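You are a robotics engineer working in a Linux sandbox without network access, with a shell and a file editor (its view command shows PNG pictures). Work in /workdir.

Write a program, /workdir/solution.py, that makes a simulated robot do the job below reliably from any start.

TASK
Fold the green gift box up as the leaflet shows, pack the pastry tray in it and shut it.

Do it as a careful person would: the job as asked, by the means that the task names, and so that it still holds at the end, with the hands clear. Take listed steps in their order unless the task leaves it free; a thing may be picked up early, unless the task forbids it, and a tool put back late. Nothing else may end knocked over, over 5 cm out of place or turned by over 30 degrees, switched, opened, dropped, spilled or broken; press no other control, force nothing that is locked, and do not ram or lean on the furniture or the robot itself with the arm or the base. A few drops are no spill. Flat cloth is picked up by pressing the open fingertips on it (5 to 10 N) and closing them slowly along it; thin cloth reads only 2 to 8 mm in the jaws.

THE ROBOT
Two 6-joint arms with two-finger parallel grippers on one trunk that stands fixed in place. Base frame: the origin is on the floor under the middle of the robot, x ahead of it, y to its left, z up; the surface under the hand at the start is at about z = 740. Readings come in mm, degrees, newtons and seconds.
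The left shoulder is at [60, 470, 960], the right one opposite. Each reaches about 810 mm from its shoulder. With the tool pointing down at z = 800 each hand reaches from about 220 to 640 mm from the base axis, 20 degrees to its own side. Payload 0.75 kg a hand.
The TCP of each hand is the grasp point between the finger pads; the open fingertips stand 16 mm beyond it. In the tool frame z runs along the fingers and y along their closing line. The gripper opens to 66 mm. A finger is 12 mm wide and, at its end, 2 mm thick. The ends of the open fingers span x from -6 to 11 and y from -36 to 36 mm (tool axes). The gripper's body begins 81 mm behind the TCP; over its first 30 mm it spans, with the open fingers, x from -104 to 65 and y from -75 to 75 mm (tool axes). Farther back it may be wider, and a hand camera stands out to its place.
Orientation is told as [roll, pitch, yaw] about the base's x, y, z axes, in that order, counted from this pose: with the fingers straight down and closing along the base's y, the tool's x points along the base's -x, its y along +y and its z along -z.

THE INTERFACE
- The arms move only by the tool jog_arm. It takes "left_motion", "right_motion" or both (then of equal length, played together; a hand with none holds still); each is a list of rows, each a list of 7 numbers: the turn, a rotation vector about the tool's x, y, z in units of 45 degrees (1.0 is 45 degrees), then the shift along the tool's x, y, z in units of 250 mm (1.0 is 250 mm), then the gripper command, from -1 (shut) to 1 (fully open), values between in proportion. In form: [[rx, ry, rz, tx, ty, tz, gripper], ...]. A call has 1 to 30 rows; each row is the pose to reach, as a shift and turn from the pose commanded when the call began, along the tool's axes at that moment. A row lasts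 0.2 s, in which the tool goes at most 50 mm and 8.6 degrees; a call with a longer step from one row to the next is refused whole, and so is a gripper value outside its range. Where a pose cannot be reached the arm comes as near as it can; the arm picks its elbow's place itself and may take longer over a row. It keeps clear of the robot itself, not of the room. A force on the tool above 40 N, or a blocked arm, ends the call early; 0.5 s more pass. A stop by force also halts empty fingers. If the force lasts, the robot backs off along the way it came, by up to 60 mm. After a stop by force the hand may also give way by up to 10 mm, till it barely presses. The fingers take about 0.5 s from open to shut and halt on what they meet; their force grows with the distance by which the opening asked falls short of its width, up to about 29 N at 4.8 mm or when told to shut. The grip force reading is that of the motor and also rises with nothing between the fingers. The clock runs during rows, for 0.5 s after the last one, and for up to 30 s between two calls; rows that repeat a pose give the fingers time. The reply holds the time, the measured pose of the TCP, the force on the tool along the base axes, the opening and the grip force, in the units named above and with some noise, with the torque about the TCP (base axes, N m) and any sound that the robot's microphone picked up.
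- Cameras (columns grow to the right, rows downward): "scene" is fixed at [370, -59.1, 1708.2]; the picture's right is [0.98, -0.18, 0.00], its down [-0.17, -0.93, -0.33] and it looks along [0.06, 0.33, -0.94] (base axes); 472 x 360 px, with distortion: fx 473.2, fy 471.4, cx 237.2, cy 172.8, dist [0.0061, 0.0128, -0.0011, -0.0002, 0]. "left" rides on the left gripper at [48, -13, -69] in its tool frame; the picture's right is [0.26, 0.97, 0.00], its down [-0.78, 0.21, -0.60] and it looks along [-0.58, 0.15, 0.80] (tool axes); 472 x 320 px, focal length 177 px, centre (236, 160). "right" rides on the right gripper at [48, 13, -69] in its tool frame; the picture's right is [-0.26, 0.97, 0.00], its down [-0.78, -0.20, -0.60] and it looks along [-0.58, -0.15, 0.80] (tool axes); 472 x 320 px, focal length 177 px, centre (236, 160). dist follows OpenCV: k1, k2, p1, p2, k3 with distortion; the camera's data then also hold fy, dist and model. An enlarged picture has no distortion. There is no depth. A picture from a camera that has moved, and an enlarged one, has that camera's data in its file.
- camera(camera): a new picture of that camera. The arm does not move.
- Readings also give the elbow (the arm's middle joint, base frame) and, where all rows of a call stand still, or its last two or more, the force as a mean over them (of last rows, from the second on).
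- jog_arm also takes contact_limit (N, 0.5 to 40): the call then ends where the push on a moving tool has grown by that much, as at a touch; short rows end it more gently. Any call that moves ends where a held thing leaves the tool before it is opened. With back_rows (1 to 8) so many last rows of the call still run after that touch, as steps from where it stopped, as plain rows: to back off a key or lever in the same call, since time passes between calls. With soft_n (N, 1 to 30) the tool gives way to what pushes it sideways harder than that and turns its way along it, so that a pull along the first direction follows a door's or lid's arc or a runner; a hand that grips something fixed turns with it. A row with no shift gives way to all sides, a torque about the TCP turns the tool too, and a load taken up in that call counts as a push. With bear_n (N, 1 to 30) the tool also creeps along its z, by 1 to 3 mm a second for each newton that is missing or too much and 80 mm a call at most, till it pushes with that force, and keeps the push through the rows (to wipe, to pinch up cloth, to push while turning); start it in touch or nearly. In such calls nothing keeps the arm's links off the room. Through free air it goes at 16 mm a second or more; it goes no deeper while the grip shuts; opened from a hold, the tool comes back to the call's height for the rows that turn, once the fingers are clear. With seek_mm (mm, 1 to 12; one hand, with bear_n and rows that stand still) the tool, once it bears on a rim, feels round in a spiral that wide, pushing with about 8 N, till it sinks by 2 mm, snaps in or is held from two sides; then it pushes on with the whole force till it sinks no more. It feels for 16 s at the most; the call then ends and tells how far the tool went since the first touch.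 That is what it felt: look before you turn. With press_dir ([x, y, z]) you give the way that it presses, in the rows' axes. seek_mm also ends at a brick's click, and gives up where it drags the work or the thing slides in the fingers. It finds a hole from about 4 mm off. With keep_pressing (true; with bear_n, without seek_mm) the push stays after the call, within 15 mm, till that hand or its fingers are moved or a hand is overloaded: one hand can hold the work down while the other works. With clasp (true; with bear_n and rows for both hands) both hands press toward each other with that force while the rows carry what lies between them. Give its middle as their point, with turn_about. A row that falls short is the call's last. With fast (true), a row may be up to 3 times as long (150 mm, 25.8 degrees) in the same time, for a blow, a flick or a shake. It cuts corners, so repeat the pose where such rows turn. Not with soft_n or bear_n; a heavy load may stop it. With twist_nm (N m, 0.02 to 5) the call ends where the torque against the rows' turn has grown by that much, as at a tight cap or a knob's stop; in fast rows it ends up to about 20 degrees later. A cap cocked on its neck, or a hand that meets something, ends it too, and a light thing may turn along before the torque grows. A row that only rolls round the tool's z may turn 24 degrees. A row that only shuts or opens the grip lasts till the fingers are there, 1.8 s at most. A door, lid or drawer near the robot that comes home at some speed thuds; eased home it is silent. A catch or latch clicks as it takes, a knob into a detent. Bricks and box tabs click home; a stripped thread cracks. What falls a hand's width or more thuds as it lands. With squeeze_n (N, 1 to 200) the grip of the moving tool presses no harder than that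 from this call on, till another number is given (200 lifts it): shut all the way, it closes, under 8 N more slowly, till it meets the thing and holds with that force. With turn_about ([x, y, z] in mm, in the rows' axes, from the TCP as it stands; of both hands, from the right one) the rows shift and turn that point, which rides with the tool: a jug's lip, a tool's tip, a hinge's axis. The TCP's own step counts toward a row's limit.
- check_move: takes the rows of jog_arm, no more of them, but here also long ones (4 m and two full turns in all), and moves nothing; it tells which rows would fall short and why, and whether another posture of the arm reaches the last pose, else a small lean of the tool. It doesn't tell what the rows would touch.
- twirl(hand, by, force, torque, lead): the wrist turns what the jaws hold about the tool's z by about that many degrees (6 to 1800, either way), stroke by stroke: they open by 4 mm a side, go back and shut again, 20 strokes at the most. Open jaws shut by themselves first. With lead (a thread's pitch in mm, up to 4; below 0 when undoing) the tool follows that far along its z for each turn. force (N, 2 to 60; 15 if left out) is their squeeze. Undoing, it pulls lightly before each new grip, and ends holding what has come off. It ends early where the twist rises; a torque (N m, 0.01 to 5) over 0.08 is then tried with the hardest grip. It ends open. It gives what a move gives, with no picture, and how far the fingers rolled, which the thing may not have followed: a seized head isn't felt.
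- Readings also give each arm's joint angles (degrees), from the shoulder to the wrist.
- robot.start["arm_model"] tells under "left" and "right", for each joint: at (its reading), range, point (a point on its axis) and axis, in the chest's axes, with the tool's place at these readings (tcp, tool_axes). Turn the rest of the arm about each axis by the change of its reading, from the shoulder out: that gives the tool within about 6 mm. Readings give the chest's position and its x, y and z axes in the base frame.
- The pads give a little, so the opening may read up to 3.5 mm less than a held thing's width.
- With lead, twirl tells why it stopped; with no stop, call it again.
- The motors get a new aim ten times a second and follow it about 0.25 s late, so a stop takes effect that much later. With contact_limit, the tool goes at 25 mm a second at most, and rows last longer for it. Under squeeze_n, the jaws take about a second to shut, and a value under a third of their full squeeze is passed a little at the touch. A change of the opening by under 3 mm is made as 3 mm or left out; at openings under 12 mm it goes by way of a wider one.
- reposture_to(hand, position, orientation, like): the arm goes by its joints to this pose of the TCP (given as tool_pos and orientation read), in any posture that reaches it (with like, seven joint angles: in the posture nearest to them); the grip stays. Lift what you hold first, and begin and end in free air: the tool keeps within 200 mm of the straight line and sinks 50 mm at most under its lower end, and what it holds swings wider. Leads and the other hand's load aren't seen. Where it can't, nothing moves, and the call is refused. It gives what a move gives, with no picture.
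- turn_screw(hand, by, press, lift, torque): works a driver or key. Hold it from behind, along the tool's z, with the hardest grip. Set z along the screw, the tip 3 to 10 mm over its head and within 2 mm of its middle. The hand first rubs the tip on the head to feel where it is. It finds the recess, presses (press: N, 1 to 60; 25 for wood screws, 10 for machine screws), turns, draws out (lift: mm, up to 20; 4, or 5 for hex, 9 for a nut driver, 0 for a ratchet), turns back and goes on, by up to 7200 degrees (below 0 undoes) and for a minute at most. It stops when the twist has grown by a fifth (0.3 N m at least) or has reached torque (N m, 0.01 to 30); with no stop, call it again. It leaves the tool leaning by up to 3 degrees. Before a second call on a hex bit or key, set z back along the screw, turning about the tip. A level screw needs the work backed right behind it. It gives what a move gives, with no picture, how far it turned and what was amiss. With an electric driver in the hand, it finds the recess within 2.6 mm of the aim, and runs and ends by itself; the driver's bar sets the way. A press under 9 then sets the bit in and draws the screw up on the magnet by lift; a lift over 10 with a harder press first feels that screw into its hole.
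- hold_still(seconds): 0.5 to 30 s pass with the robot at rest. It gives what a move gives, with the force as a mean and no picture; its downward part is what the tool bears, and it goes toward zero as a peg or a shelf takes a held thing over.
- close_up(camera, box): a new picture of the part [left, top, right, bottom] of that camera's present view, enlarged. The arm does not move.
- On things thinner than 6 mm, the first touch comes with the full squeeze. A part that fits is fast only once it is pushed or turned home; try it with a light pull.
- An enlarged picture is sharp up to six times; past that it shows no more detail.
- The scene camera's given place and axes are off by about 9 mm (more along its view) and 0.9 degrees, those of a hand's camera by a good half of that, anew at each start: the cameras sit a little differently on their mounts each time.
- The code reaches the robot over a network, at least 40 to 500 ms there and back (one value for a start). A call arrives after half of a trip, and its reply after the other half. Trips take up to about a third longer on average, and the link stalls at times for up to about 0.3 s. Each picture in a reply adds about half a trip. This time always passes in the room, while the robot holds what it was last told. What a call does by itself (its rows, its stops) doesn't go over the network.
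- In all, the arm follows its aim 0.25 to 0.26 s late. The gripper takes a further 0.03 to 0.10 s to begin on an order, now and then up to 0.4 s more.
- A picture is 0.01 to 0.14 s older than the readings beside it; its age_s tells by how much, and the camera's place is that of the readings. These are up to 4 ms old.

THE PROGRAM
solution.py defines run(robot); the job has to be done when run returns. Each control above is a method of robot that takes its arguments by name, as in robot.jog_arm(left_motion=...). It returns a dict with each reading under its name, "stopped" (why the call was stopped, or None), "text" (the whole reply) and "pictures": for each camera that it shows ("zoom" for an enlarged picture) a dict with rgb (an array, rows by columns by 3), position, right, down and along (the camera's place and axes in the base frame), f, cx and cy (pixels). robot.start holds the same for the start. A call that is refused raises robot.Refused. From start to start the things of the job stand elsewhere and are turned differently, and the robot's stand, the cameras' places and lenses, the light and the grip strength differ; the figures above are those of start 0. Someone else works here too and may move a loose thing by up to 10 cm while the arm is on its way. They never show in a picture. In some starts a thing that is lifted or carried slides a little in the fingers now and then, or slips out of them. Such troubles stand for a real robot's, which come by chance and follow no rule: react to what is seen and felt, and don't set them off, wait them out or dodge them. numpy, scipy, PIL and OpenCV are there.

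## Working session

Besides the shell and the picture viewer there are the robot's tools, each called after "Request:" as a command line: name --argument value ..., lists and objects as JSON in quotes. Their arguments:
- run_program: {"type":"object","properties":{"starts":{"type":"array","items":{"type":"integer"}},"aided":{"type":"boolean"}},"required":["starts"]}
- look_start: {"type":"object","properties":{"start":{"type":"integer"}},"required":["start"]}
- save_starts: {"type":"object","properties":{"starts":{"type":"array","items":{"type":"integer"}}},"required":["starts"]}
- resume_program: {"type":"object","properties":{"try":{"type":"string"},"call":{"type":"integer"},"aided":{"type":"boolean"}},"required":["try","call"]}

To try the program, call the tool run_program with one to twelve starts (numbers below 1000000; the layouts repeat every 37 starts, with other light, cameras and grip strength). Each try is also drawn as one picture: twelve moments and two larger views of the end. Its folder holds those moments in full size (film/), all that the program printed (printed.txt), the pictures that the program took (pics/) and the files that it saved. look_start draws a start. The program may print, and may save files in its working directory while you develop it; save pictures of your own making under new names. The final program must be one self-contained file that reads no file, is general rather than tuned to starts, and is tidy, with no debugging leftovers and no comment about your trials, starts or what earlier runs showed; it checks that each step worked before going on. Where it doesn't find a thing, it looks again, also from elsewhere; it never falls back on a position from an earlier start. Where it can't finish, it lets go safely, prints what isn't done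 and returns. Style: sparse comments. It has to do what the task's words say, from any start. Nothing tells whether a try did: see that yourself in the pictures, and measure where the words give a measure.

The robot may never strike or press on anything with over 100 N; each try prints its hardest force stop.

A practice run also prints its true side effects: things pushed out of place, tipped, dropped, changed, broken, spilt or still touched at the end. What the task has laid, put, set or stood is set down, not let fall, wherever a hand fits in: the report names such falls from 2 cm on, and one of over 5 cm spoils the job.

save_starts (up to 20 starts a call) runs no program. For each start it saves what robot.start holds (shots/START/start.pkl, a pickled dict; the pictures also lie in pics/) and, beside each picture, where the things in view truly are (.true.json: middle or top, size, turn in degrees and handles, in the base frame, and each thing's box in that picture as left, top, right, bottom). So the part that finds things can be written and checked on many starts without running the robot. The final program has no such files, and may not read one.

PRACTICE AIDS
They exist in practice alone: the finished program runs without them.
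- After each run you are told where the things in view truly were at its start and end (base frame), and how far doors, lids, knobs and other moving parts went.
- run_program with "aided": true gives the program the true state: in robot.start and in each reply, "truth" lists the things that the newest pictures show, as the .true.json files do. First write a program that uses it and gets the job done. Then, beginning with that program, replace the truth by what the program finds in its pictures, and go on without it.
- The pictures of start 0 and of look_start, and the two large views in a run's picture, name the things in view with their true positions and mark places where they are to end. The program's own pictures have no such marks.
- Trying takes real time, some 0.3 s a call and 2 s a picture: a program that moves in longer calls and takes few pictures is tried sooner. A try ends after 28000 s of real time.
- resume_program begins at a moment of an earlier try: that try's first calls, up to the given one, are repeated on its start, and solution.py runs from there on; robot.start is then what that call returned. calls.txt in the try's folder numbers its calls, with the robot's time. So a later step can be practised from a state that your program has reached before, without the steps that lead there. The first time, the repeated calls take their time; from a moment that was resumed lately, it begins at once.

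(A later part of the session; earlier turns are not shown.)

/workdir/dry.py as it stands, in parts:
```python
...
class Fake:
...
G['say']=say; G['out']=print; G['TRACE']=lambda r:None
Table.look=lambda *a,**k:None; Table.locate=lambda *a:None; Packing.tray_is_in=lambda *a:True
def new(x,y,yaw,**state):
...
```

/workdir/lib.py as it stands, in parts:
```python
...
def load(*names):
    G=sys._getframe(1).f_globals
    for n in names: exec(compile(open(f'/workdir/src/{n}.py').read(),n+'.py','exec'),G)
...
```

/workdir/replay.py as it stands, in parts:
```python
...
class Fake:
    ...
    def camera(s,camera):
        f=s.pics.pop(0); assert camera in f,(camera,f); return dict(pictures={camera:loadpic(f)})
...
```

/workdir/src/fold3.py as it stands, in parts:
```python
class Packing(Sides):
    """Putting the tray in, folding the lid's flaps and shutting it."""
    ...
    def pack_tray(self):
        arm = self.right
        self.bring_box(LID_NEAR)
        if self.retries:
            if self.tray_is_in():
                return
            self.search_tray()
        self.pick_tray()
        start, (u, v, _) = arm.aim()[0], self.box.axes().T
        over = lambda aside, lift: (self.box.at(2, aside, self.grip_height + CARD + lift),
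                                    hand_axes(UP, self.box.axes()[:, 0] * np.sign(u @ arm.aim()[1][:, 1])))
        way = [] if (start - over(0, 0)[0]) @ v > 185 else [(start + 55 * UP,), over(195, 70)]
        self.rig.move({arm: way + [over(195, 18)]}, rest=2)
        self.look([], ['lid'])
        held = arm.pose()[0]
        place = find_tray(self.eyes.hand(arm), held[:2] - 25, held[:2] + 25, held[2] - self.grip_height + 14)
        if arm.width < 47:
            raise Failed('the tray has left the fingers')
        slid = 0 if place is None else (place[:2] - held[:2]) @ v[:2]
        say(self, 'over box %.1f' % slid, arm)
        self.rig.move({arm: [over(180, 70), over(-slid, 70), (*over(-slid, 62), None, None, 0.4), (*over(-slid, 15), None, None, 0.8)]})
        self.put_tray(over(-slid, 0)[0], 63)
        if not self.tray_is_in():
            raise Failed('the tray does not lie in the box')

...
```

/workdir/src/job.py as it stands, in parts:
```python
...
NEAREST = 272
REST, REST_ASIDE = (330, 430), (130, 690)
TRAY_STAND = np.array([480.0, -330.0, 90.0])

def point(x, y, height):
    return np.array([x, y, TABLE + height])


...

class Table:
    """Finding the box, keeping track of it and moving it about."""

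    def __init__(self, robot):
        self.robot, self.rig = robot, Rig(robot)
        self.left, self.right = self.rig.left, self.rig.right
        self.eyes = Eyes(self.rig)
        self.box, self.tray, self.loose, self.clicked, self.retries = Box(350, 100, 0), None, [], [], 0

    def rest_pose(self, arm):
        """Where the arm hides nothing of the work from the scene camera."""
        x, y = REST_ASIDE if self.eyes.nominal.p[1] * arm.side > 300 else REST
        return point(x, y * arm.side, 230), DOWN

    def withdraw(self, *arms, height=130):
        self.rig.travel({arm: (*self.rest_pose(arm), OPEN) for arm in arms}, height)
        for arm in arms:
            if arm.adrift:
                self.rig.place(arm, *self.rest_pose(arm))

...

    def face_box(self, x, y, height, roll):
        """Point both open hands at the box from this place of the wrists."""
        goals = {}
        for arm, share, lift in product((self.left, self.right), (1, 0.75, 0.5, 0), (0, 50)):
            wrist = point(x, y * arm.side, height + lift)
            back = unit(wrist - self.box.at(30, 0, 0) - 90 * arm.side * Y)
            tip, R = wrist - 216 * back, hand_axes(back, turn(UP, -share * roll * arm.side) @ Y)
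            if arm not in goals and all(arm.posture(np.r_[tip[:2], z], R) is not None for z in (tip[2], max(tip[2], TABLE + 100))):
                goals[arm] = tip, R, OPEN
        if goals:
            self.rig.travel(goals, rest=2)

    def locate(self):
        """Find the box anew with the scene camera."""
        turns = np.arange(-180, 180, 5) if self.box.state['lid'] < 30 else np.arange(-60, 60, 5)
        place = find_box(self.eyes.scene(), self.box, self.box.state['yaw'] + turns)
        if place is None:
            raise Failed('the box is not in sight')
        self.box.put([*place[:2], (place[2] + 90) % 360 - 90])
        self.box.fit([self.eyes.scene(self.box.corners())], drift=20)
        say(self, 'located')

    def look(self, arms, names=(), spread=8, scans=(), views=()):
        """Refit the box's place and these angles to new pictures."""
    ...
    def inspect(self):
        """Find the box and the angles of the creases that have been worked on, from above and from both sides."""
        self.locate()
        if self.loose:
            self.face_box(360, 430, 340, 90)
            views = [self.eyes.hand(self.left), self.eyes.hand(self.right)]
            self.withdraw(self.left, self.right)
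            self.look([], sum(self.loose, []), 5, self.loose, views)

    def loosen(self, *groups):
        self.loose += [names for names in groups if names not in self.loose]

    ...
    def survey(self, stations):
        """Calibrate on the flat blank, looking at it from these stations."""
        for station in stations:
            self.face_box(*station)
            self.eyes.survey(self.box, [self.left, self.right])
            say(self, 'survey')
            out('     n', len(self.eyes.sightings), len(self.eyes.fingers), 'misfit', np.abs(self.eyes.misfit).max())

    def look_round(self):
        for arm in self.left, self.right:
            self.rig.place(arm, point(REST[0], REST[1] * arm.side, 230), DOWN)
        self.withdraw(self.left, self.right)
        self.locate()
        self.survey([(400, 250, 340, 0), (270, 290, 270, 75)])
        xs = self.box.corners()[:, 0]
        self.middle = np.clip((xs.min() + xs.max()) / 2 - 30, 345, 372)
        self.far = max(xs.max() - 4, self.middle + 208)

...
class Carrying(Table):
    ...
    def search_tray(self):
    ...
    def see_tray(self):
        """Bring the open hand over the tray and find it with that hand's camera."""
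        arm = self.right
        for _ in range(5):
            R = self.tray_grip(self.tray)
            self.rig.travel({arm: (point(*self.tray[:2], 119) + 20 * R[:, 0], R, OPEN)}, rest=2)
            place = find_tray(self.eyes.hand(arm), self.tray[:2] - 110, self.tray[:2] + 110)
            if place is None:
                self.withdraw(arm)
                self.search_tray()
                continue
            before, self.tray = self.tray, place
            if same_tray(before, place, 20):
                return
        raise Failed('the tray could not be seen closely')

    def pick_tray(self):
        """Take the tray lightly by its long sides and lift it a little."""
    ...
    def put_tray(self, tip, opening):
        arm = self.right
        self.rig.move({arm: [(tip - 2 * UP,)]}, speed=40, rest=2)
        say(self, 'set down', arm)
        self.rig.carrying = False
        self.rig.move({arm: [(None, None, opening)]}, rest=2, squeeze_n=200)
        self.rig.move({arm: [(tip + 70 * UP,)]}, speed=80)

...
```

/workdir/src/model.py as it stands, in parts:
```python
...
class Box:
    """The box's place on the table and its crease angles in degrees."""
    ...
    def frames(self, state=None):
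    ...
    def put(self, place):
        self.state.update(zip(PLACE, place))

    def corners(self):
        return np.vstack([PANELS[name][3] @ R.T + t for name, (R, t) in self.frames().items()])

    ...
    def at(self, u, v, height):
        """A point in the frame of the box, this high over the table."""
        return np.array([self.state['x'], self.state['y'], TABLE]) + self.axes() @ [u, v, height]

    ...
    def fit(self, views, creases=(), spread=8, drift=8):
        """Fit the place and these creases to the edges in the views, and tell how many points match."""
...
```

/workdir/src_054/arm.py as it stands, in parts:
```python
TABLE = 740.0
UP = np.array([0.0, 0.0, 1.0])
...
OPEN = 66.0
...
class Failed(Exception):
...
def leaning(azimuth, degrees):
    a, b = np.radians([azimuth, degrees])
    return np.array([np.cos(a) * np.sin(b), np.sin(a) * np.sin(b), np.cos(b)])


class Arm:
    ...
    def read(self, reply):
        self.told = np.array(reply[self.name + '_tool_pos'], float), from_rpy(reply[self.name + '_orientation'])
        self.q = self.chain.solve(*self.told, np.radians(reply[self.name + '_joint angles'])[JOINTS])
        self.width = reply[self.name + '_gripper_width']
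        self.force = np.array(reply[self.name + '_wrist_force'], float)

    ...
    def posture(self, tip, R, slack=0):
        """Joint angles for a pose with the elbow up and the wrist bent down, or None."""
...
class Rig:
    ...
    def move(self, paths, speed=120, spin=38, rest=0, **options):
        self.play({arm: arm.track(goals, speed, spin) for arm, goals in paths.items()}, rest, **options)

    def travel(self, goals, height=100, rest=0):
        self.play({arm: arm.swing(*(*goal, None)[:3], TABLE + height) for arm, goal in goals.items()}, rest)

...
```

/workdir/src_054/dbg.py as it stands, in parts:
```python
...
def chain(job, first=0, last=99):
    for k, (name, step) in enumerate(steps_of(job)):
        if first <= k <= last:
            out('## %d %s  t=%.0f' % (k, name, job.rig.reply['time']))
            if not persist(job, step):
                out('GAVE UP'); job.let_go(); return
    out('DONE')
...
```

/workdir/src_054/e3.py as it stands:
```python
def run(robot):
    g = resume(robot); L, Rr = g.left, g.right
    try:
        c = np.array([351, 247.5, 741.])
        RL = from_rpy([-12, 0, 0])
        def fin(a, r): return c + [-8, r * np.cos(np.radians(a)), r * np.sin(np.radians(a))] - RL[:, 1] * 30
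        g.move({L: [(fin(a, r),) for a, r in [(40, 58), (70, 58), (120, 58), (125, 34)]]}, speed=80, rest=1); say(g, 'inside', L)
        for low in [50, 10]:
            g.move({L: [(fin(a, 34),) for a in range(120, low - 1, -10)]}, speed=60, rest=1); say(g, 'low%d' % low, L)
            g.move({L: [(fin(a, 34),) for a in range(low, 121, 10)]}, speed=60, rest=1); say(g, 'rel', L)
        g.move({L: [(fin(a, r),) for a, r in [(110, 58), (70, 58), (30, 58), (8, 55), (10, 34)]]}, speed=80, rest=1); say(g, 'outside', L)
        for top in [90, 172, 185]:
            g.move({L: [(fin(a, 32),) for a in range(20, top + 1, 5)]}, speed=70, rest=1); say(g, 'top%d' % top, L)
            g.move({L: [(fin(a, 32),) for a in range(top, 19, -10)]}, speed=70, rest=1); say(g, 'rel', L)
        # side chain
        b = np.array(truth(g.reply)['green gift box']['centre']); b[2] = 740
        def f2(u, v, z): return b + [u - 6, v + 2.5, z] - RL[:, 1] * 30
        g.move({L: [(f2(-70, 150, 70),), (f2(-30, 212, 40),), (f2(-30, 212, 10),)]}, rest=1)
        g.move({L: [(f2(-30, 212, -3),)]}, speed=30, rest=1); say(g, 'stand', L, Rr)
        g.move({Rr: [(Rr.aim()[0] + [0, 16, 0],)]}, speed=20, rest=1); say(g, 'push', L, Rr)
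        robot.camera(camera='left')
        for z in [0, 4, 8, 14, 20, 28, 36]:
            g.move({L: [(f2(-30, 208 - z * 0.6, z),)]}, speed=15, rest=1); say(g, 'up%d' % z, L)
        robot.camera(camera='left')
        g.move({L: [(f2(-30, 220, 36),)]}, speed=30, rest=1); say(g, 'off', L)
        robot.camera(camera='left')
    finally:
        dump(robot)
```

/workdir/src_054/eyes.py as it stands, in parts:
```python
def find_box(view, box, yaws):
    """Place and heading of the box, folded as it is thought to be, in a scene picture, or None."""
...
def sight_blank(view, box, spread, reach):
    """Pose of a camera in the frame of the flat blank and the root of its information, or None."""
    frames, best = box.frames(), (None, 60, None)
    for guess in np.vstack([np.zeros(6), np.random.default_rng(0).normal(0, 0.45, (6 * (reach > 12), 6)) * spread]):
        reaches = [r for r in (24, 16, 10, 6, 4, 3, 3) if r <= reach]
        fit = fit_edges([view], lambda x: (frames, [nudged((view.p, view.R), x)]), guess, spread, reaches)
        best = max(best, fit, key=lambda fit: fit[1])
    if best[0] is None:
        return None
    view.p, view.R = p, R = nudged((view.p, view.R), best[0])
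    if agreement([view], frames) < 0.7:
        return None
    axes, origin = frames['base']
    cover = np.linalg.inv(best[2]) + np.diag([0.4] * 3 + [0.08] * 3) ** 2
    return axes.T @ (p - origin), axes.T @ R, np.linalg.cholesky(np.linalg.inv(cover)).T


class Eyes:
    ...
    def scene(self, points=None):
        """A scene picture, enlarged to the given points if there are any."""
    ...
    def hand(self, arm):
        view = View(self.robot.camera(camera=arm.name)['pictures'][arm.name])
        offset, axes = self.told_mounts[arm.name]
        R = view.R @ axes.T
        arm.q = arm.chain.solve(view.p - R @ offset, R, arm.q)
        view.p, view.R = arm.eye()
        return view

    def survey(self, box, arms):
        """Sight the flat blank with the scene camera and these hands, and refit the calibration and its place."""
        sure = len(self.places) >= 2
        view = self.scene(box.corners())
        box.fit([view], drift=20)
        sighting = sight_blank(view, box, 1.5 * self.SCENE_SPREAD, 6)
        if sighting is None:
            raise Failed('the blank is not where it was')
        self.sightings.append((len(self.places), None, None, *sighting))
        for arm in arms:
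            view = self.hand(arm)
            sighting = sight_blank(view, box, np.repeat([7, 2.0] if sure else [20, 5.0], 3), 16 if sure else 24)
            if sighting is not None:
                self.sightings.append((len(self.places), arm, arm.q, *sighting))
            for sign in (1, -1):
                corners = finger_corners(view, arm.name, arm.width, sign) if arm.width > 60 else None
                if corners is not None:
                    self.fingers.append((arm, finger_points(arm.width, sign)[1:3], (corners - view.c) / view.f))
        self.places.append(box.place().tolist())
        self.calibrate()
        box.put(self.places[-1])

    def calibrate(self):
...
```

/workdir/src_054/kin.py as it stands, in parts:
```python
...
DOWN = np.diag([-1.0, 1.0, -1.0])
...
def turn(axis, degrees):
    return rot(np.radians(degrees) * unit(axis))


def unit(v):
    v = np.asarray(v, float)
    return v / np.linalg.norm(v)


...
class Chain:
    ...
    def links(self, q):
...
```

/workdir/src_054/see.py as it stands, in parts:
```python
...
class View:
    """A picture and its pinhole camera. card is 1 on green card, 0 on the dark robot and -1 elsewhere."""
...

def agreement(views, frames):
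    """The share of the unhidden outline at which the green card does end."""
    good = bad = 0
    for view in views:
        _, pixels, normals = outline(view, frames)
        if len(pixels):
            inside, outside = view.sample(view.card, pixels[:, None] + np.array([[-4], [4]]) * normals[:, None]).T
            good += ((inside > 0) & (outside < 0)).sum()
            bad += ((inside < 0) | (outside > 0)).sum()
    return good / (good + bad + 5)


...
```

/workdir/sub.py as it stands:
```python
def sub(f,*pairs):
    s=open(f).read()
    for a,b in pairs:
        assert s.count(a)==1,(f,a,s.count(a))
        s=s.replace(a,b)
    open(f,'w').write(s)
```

View /workdir/v/a.png

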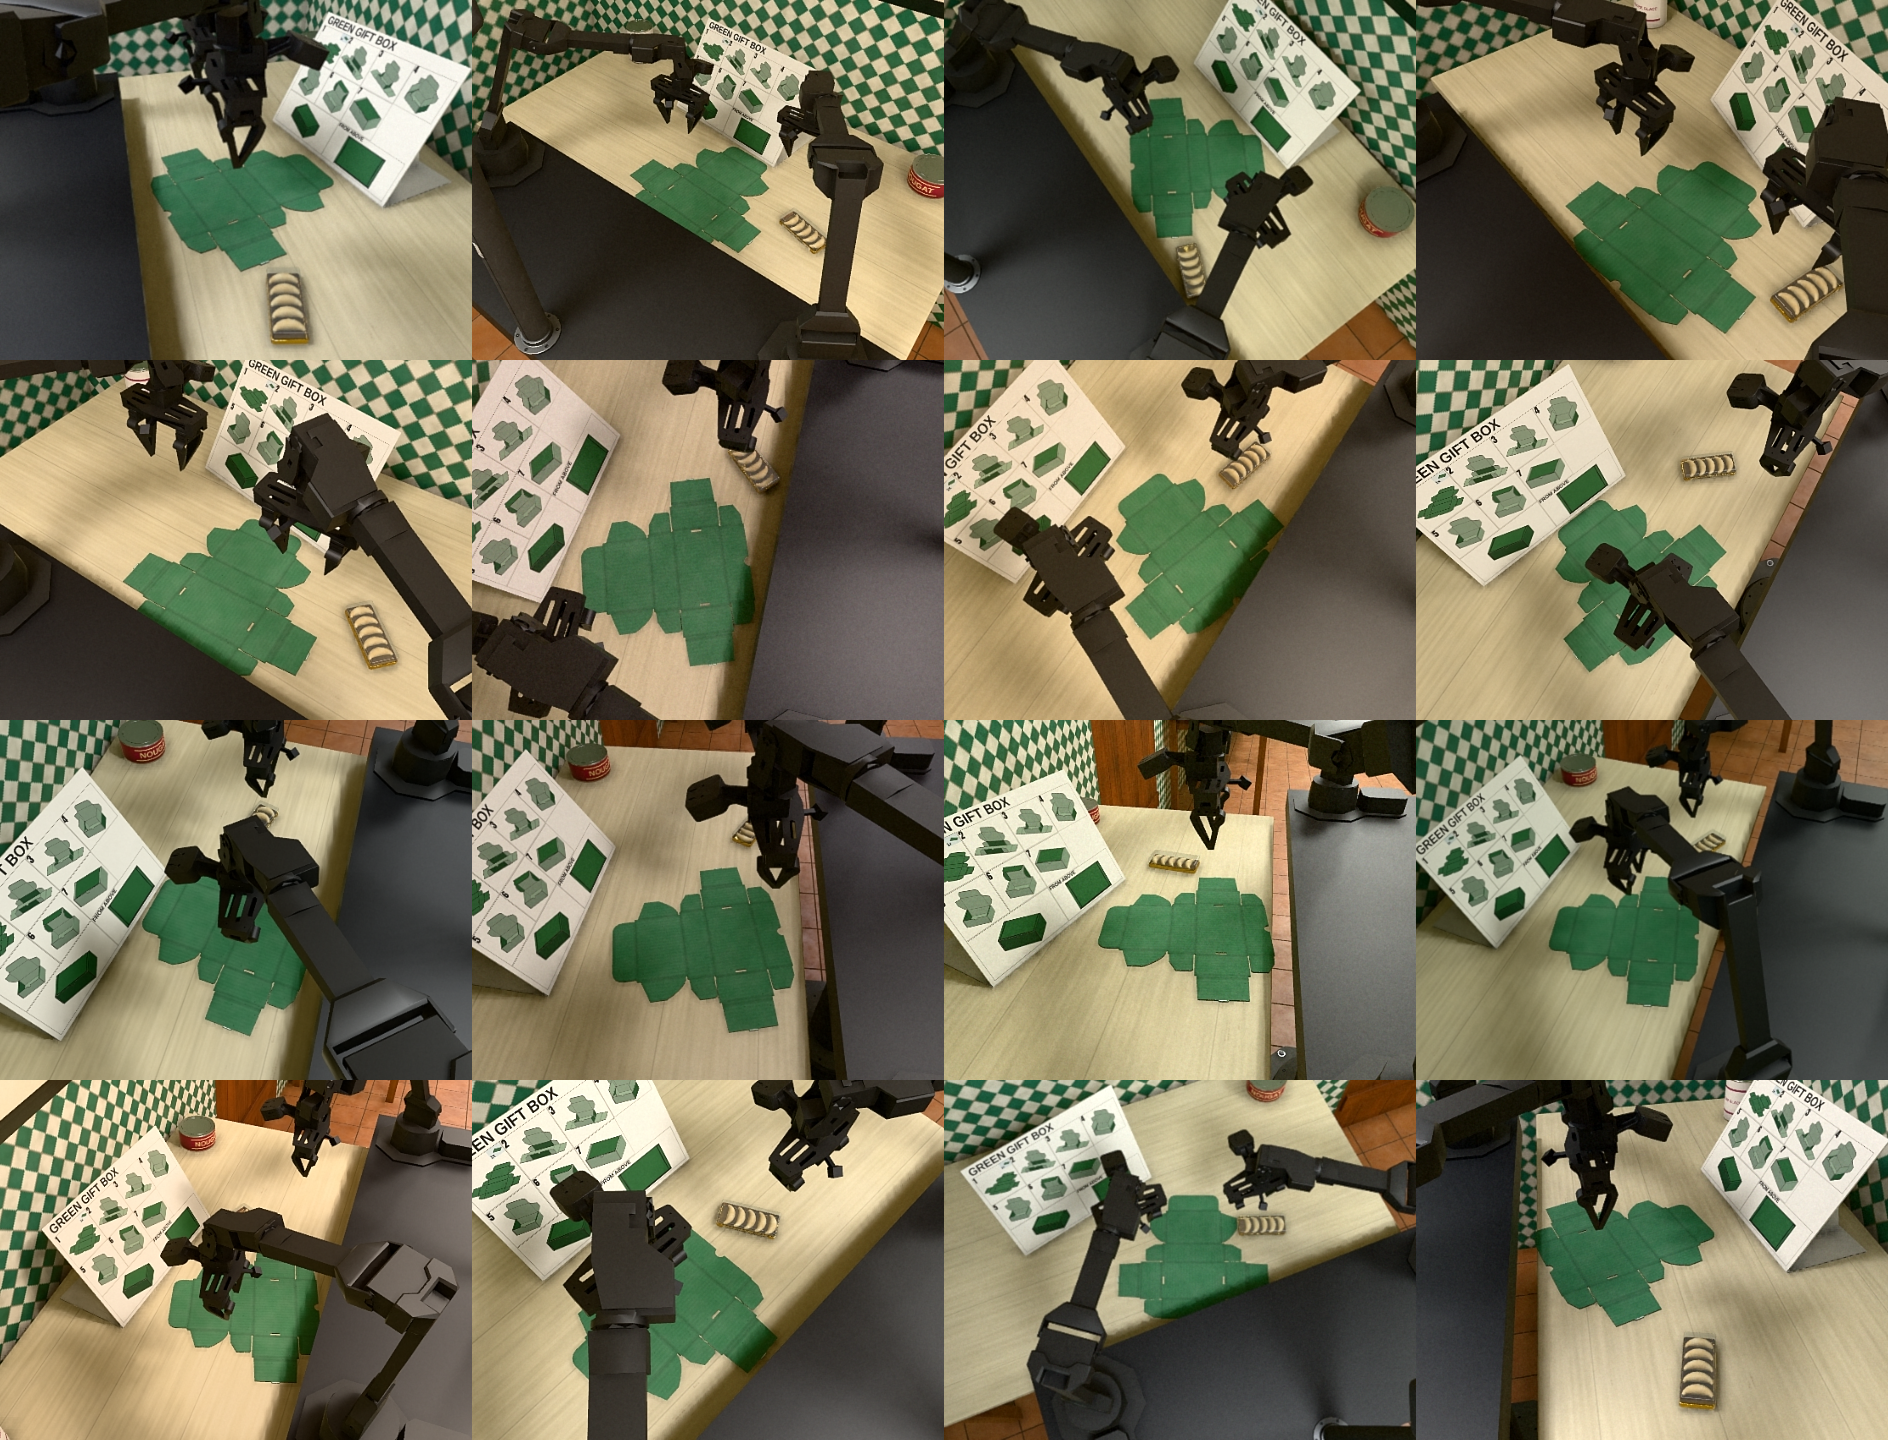

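```bash
cd /workdir && cp -r src src_056 && cat > t20.py <<'E'
from dry import *
import glob,json
cams={}
for f in sorted(glob.glob('runs/*/pics/000_scene.json')):
    cams[f.split('/')[1].split('start')[1]]=np.array(json.load(open(f))['position'])
for f in glob.glob('shots/*/start.pkl'):
    cams[f.split('/')[1]]=np.array(pickle.load(open(f,'rb'))['pictures']['scene']['position'])
job=Packing(Fake())
WORK=np.array([point(x,y,0) for x in range(220,581,40) for y in range(-330,351,40)])
def hidden(arm,tip,eye,r=55):
    q=arm.posture(tip,DOWN)
    if q is None: return 9
    joints=np.vstack([arm.chain.links(q)[2][1:5],tip])
    body=np.vstack([np.linspace(a,b,12) for a,b in zip(joints,joints[1:])])-eye
    rays=(WORK-eye)/np.linalg.norm(WORK-eye,axis=1,keepdims=True)
    depth=np.maximum(rays@body.T,0)
    return ((body**2).sum(1)-depth**2<r*r).any(1).mean()
C=[(x,y,h) for x,y in [(330,430),(290,580),(230,660),(130,690),(400,430),(370,620),(280,740)] for h in (230,320)]
print(C)
for n,e in sorted(cams.items(),key=lambda c:c[1][1]):
    for arm in job.left,job.right:
        H=np.array([hidden(arm,point(x,y*arm.side,h),e) for x,y,h in C])
        if H[0]>0.04: print('%5s'%n,e.round(),arm.name[0],' '.join('%3d'%(100*h) for h in H))
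E
python3 t20.py
```

```text
[(330, 430, 230), (330, 430, 320), (290, 580, 230), (290, 580, 320), (230, 660, 230), (230, 660, 320), (130, 690, 230), (130, 690, 320), (400, 430, 230), (400, 430, 320), (370, 620, 230), (370, 620, 320), (280, 740, 230), (280, 740, 320)]
   35 [ 307. -703. 1417.] r  72  70  16  68   0   0   0   0  81  62  30  86   0   0
 2097 [ 191. -665. 1335.] r  75  36 100  89  26 100   0   0  56  14  99  86  38 100
  113 [   3. -596. 1694.] r  22  30   5   8   2   3   2   2  22  27   6   7   1   2
 2075 [-382. -551. 1745.] r   6   6  10  11  11  14  18  20   4   5   0   1   0   0
   33 [ 195.  431. 1665.] l   4   7   0   0   0   0   0   0   3   5   0   0   0   0
 2001 [ 244.  492. 1611.] l  13  24   0   0   0   0   0   0  16  21   0   0   0   0
 2078 [ 353.  589. 1486.] l  26  53   0   0   0   0   0   0  45  80   0   0   0   0
  420 [  37.  656. 1330.] l  59  30  73  42  95  71 100 100  67  60  78  71  97  88
 2003 [ 276.  718. 1312.] l  67  55  95  95   6  61   0   0  43  25  97  66   5 100
   71 [ 420.  732. 1544.] l  23  32   1   1   0   0   0   0  43  63   3  12   0   0
   30 [ 206.  746. 1442.] l  77  60  55  95   8  51   0   0  69  45  71  89  10  33
   19 [ 193.  764. 1412.] l  71  45  81  88  23  96   0   0  57  25  90  74  28  83
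 2004 [ 109.  833. 1691.] l  48  61  28  46   8  20   0   1  51  54  35  45  10  16
 2080 [ 139.  886. 1740.] l  45  58  25  42   6  16   0   0  51  55  32  41   7  12
```

```bash
cd /workdir && cat >> t20.py <<'E'
print(np.degrees(job.left.chain.range))
for n in ('420',):
  for r in (55,40):
    e=cams[n]; arm=job.left
    for rad in (230,280,350,450):
      for h in (230,320,380):
        print(r,rad,h,' '.join('%3d'%(100*hidden(arm,point(60+rad*np.cos(np.radians(a)),470+rad*np.sin(np.radians(a)),h),e,r)) for a in range(-60,141,20)))
E
python3 t20.py | tail -31
```

```text
 2080 [ 139.  886. 1740.] l  45  58  25  42   6  16   0   0  51  55  32  41   7  12
[[-175.  175.]
 [-104.   70.]
 [   2.  178.]
 [-175.  175.]
 [-105.  126.]
 [-175.  175.]]
55 230 230  41  60  63  69  75  91 100 100  61  35  48
55 230 320  36  42  31  36  40  56  90 100 100  35  50
55 230 380  30  27  10   6  12  22  49 100 100  35  47
55 280 230  41  61  56  58  65  87  99 100  75  32  35
55 280 320  36  45  31  36  42  61  91 100 100  33  39
55 280 380  32  34  26  28  36  46  70 100 100  32  35
55 350 230  40  65  66  71  76  90 100 100  87  25   7
55 350 320  37  52  57  65  70  80  96 100 100  26  12
55 350 380  35  48  60  69  74  80  95 100 100  25   7
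55 450 230  42  62  66  61  55  46  41  47  14   0   0
55 450 320  39  60  65  61  55  45  38  43  12   0   0
55 450 380  40  59  61  52  43  31  21   8   0   0   0
40 230 230  32  41  45  51  57  80  97  83  34  23  33
40 230 320  25  22  11  10  16  32  68 100  92  23  36
40 230 380  13  11   1   0   0   0  11  81 100  23  33
40 280 230  31  36  30  35  44  70  93 100  42  18  21
40 280 320  24  24  11   7  17  33  70 100  90  19  23
40 280 380  17  16  13  12  12  18  37  95 100  18  21
40 350 230  32  46  50  57  63  75  93 100  51   7   0
40 350 320  25  35  43  52  58  64  85 100  77  10   1
40 350 380  23  35  47  56  62  68  77 100 100   7   0
40 450 230  32  46  50  44  40  36  28  24   1   0   0
40 450 320  28  45  49  41  40  33  26  21   1   0   0
40 450 380  30  45  45  37  35  23  11   0   0   0   0
```

```bash
cd /workdir && cat > t21.py <<'E'
from dry import *
job=Packing(Fake()); arm=job.left
WORK=np.array([point(x,y,0) for x in range(220,581,40) for y in range(-250,291,40)])
def bodyof(tip):
    q=arm.posture(tip,DOWN)
    if q is None: return None
    joints=np.vstack([arm.chain.links(q)[2][1:5],tip])
    return np.vstack([np.linspace(a,b,12) for a,b in zip(joints,joints[1:])])
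def hid(body,eye,r=50):
    body=body-eye
    rays=(WORK-eye)/np.linalg.norm(WORK-eye,axis=1,keepdims=True)
    depth=np.maximum(rays@body.T,0)
    return ((body**2).sum(1)-depth**2<r*r).any(1).mean()
rng=np.random.default_rng(0)
cams=[]
while len(cams)<600:
    d=rng.uniform(850,1400); az=rng.uniform(80,170); el=rng.uniform(32,70)
    e=np.array([380,50,740])+d*leaning(az,90-el)
    if hid(bodyof(point(346,396,300)),e)<0.45 or hid(bodyof(point(350,100,250)),e)<0.45: cams.append(e)
C=[(330,430,230),(130,690,230)]+[(round(60+rad*np.cos(np.radians(a))),round(470+rad*np.sin(np.radians(a))),h) for rad in (230,280,350,400) for a in range(-20,121,20) for h in (230,380)]
C=[c for c in C if c[1]<800 and c[0]<430 and bodyof(point(*c)) is not None]
H=np.array([[hid(b,e) for e in cams] for b in map(lambda c:bodyof(point(*c)),C)])
S=[0,1]
for k in range(6):
    m=H[S].min(0); print([C[i] for i in S][-1],'mean %.3f >.1: %.3f >.25: %.3f max %.2f'%(m.mean(),(m>.1).mean(),(m>.25).mean(),m.max()))
    S.append(int(np.argmin((np.minimum(H,m)**1.5).sum(1))))
E
python3 t21.py
```

```text
(130, 690, 230) mean 0.033 >.1: 0.102 >.25: 0.057 max 0.58
(-115, 773, 380) mean 0.015 >.1: 0.048 >.25: 0.025 max 0.53
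(366, 727, 380) mean 0.009 >.1: 0.033 >.25: 0.012 max 0.50
(290, 470, 380) mean 0.007 >.1: 0.027 >.25: 0.008 max 0.31
(276, 549, 380) mean 0.007 >.1: 0.027 >.25: 0.008 max 0.31
(330, 430, 230) mean 0.007 >.1: 0.027 >.25: 0.008 max 0.31
```

```bash
cd /workdir && cat > /tmp/ed.py <<'E'
import sys; sys.path.insert(0,'/workdir')
from sub import sub
sub('src/job.py',
("REST, REST_ASIDE = (330, 430), (130, 690)\n","RESTS = [(330, 430, 230), (130, 690, 230), (290, 470, 380), (366, 727, 380)]\n"),
('''class Table:
''','''def hidden_share(arm, tip, eye):
    """How much of the work the arm hides from an eye when its hand hangs at this place."""
    joints = np.vstack([arm.chain.links(arm.posture(tip, DOWN))[2][1:5], tip])
    body = np.linspace(joints[:-1], joints[1:], 12).reshape(-1, 3) - eye
    rays = np.array([unit(point(x, y, 0) - eye) for x in range(220, 581, 40) for y in range(-280, 281, 40)])
    return ((body ** 2).sum(1) - np.maximum(rays @ body.T, 0) ** 2 < 55 ** 2).any(1).mean()


class Table:
'''),
('''        x, y = REST_ASIDE if self.eyes.nominal.p[1] * arm.side > 300 else REST
        return point(x, y * arm.side, 230), DOWN
''','''        tips = [point(x, y * arm.side, height) for x, y, height in RESTS]
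        costs = [hidden_share(arm, tip, self.eyes.nominal.p) + 0.03 * rank for rank, tip in enumerate(tips)]
        return tips[np.argmin(costs)], DOWN
'''),
('"""Where the arm hides nothing of the work from the scene camera."""','"""Where the arm hides least of the work from the scene camera."""'),
('''    def face_box(self, x, y, height, roll):
        """Point both open hands at the box from this place of the wrists."""
        goals = {}
        for arm, share, lift in product((self.left, self.right), (1, 0.75, 0.5, 0), (0, 50)):
''','''    def face_box(self, arms, x=360, y=430, height=340, roll=90):
        """Point these hands, open, at the box from this place of the wrists."""
        goals = {}
        for arm, share, lift in product(arms, (1, 0.75, 0.5, 0), (0, 50)):
'''),
('''        """Find the box anew with the scene camera."""
        turns = np.arange(-180, 180, 5) if self.box.state['lid'] < 30 else np.arange(-60, 60, 5)
        place = find_box(self.eyes.scene(), self.box, self.box.state['yaw'] + turns)
        if place is None:
            raise Failed('the box is not in sight')
        self.box.put([*place[:2], (place[2] + 90) % 360 - 90])
        self.box.fit([self.eyes.scene(self.box.corners())], drift=20)
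''','''        """Find the box anew with the scene camera, else from above with a hand's."""
        turns = np.arange(-180, 180, 5) if self.box.state['lid'] < 30 else np.arange(-60, 60, 5)
        find = lambda view: find_box(view, self.box, self.box.state['yaw'] + turns)
        place, views = find(self.eyes.scene()), []
        for arm in self.left, self.right:
            if place is None:
                self.rig.travel({arm: (point(290, 120 * arm.side, 260), DOWN, OPEN)}, 200, 2)
                views = [self.eyes.hand(arm)]
                self.withdraw(arm)
                place = find(views[0])
        if place is None:
            raise Failed('the box is not in sight')
        self.box.put([*place[:2], (place[2] + 90) % 360 - 90])
        self.box.fit([*views, self.eyes.scene(self.box.corners())], drift=20)
'''),
("self.face_box(360, 430, 340, 90)","self.face_box([self.left, self.right])"),
('''        for station in stations:
            self.face_box(*station)
''','''        self.withdraw(self.left, self.right)
        self.eyes.survey(self.box, [])
        for station in stations:
            self.face_box([self.left, self.right], *station)
'''),
('''        for arm in self.left, self.right:
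            self.rig.place(arm, point(REST[0], REST[1] * arm.side, 230), DOWN)
''','''        x, y, height = RESTS[0]
        for arm in self.left, self.right:
            self.rig.place(arm, point(x, y * arm.side, height), DOWN)
'''))
sub('src/eyes.py',
('''        sure = len(self.places) >= 2
        view = self.scene(box.corners())
        box.fit([view], drift=20)
        sighting = sight_blank(view, box, 1.5 * self.SCENE_SPREAD, 6)
        if sighting is None:
            raise Failed('the blank is not where it was')
        self.sightings.append((len(self.places), None, None, *sighting))
        for arm in arms:
            view = self.hand(arm)
''','''        view = self.scene(box.corners())
        box.fit([view], drift=20)
        sighting = sight_blank(view, box, 1.5 * self.SCENE_SPREAD, 6)
        if sighting is not None:
            self.places.append(box.place().tolist())
            self.sightings.append((len(self.places) - 1, None, None, *sighting))
        elif arms and agreement([view], box.frames(), 100) > 0.7:
            box.put(self.places[-1])
        else:
            raise Failed('the blank is not where it was')
        for arm in arms:
            view, sure = self.hand(arm), sum(arm is sighting[1] for sighting in self.sightings) >= 2
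'''),
("self.sightings.append((len(self.places), arm, arm.q, *sighting))","self.sightings.append((len(self.places) - 1, arm, arm.q, *sighting))"),
("        self.places.append(box.place().tolist())\n        self.calibrate()","        self.calibrate()"))
sub('src/see.py',
('''def agreement(views, frames):
    """The share of the unhidden outline at which the green card does end."""
    good = bad = 0
''','''def agreement(views, frames, credit=0):
    """The share of the unhidden outline at which the green card does end, with so many points taken on trust."""
    good, bad = credit, 0
'''))
sub('src/fold3.py',
('''        self.rig.move({arm: way + [over(195, 18)]}, rest=2)
        self.look([], ['lid'])
''','''        self.rig.move({arm: way + [over(195, 18)]}, rest=2)
        self.look([self.left], ['lid'])
'''),
('''            self.search_tray()
        self.pick_tray()
''','''            self.search_tray()
        self.face_box([self.left])
        self.pick_tray()
'''),
('''        self.put_tray(over(-slid, 0)[0], 63)
''','''        self.put_tray(over(-slid, 0)[0], 63)
        self.withdraw(self.left)
'''))
E
python3 /tmp/ed.py && cat > t22.py <<'E'
from dry import *
import glob,json
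for f in sorted(glob.glob('shots/*/start.pkl'),key=lambda s:int(s.split('/')[1])):
    n=f.split('/')[1]
    job=Packing(Fake(n)); st=job.robot.start
    T=[t for t in json.load(open(f'shots/{n}/pics/000_scene.true.json'))['things'] if t['name']=='green gift box'][0]
    tr=np.array([*T['centre'][:2],T['yaw']+90])
    r=[RESTS.index(tuple(int(v) for v in (job.rest_pose(a)[0]-[0,0,740])*[1,a.side,1])) for a in (job.left,job.right)]
    e=[]
    for cam in ('scene','left','right'):
        p=find_box(View(st['pictures'][cam]),Box(350,100,0),np.arange(-180,180,5))
        e.append(None if p is None else (round(np.hypot(*(p[:2]-tr[:2]))),round((p[2]-tr[2]+180)%360-180)))
    bad=lambda x:x is not None and (x[0]>45 or abs(x[1])>10)
    if any(r) or e[0] is None or any(map(bad,e)) or int(n)<6: print(n,r,e,[st[a+'_tool_pos'] for a in ('left','right')])
E
time python3 t22.py
```

```text
0 [0, 0] [(2, 1), (8, 6), (40, -9)] [[346.0, 396.0, 1049.1], [350.9, -9.5, 985.3]]
1 [0, 0] [(19, 0), (9, 0), (7, 5)] [[400.7, 277.6, 1063.3], [345.2, -68.0, 1022.6]]
2 [0, 0] [(13, 2), (15, 2), None] [[378.8, 389.2, 1065.0], [347.8, -50.8, 993.8]]
3 [0, 0] [(18, 0), (8, 0), None] [[339.5, 98.1, 1003.6], [485.1, -325.7, 964.6]]
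4 [0, 0] [(22, -2), (23, 3), None] [[328.5, 317.4, 1068.7], [404.3, -576.3, 932.1]]
5 [0, 0] [(24, 2), (11, -3), (14, 2)] [[328.4, 130.3, 1030.2], [350.5, -227.0, 1020.5]]
19 [1, 0] [(20, -3), (10, 2), (21, 2)] [[432.8, 303.4, 1026.2], [348.5, -43.5, 993.5]]
25 [0, 0] [(35, 2), (13, 2), (29, -13)] [[385.5, 225.5, 1011.2], [330.1, -124.5, 1011.8]]
29 [0, 0] [(16, 0), (25, 0), (36, -15)] [[334.4, 250.6, 1047.6], [349.9, -28.5, 994.6]]
30 [1, 0] [(14, 0), (3, 5), (8, 0)] [[348.1, 231.2, 1003.5], [287.3, -21.9, 1044.3]]
35 [0, 1] [(15, 3), (14, -2), (14, -2)] [[331.4, 122.8, 1004.1], [334.0, -113.2, 994.9]]
2001 [1, 0] [(23, 0), (15, 0), (23, 0)] [[326.9, 134.5, 987.5], [375.9, -180.3, 976.2]]
2003 [1, 0] [(64, 2), (16, -3), (16, 2)] [[342.5, 86.3, 998.3], [357.4, -215.5, 1046.2]]
2004 [1, 0] [(31, 1), (21, -4), (14, -4)] [[394.1, 137.3, 965.4], [328.6, -127.3, 994.1]]
2007 [0, 0] [(27, -1), (108, 19), None] [[345.3, 400.2, 985.6], [351.0, -0.4, 979.0]]
2078 [1, 0] [(4, 1), (31, -4), (13, -4)] [[311.6, 168.7, 1054.4], [321.4, -144.7, 1004.7]]
2080 [1, 0] [(26, -2), (8, -2), (27, 3)] [[345.4, 348.2, 969.3], [286.7, -21.4, 1040.2]]
2097 [0, 1] [(22, 2), (18, 2), (21, 2)] [[328.5, 131.2, 991.8], [318.2, -153.7, 1017.0]]
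real	1m42.419s
user	1m40.214s
sys	0m2.045s
```

```bash
cd /workdir && cat > /tmp/ed.py <<'E'
import sys; sys.path.insert(0,'/workdir')
from sub import sub
sub('src/eyes.py',
('''    frames, best = box.frames(), (None, 60, None)
    for guess in np.vstack([np.zeros(6), np.random.default_rng(0).normal(0, 0.45, (6 * (reach > 12), 6)) * spread]):
''','''    frames, best, guesses = box.frames(), (None, 60, None), [np.zeros(6)]
    if reach > 12:
        guesses += list(np.random.default_rng(0).normal(0, 0.45, (6, 6)) * spread)
    if reach > 16 and (place := find_box(view, box, box.state['yaw'] + np.arange(-12, 13, 3))):
        spin = box.state['yaw'] - place[2]
        eye = box.at(0, 0, 0) + turn(UP, spin) @ (view.p - [*place[:2], TABLE])
        guesses.append(np.r_[eye - view.p, spin * UP])
    for guess in guesses:
'''))
E
python3 /tmp/ed.py && echo 'def script(job):
    chain(job)' > src/e.py && ./mk.sh e && sed -i 's/^Table.look=/Table.inspect=lambda *a:None; Table.look=/' dry.py && python3 d5.py 360 0 90 | tail -22; cat sm
```

```text
183.3 borne | r q4 62 reach 520 lim 22(j1) low 84 | hands 65 rail/wrist
195.9 pressed | r q4 58 reach 520 lim 22(j1) low 84 | hands 54 rail/rail
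## lock the right wall
205.6 holding | l q4 44 reach 467 lim 38(j1) low 116 | r q4 40 reach 513 lim 24(j1) low 63 | hands 54 rail/rail
208.9 bearing | l q4 39 reach 426 lim 35(j1) low 75 | hands 104 rail/rail
211.6 pried | l q4 39 reach 443 lim 35(j1) low 75 | hands 89 rail/rail
220.8 rolled | l q4 31 reach 464 lim 31(j1) low 7 | hands 20 rail/rail
224.9 pinched | l q4 40 reach 511 lim 24(j1) low 78 | r q4 40 reach 495 lim 24(j1) low 63 | hands 20 rail/rail
228.4 borne | l q4 62 reach 520 lim 22(j1) low 84 | hands 65 wrist/rail
241.0 pressed | l q4 58 reach 520 lim 22(j1) low 84 | hands 54 rail/rail
## fold the left wing
260.4 held 149 148 | l q4 28 reach 513 lim 30(j1) low 133 | r q4 21 reach 467 lim 38(j2) low 118 | hands 52 cam/rail
## fold the right wing
283.1 held 149 148 | l q4 21 reach 425 lim 38(j2) low 118 | r q4 28 reach 425 lim 46(j1) low 130 | hands 52 rail/cam
## fold the tuck
297.4 holding | l q4 33 reach 432 lim 39(j1) low 89 | r q4 28 reach 425 lim 51(j1) low 158 | hands 52 rail/cam
306.8 tuck bent | r q4 31 reach 528 lim 14(j1) low 76 | hands 66 rail/f-
## shut the lid
317.9 holding | l q4 33 reach 432 lim 39(j1) low 89 | r q4 34 reach 528 lim 14(j1) low 76 | hands 68 rail/cam
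323.5 half shut | r q4 26 reach 514 lim 27(j1) low 105 | hands 79 rail/rail
324.6 tuck in | r q4 57 reach 545 lim 16(j1) low 75 | hands 76 f+/f-
331.2 pressed | r q4 41 reach 545 lim 16(j1) low 75 | hands 70 rail/cam
#!/usr/bin/env python3
import sys,glob,re
for d in sorted(glob.glob('/workdir/runs/*'))[-int(sys.argv[1]):]:
    try: L=open(d+'/log.txt').read().split('\n')
    except Exception: print(d,'no log'); continue
    s=d.split('/')[-1]+':'; step=''
    for l in L:
        if l.startswith('##'): step=l.split()[1]
        elif '** FAILED' in l: s+=' [%s %s]'%(step,l.split('FAILED')[1].strip()[:60])
        elif l.startswith(('GAVE','DONE')): s+=' '+l
        elif 'Error' in l: s+=' ERR '+l[:100]
    print(s)
```

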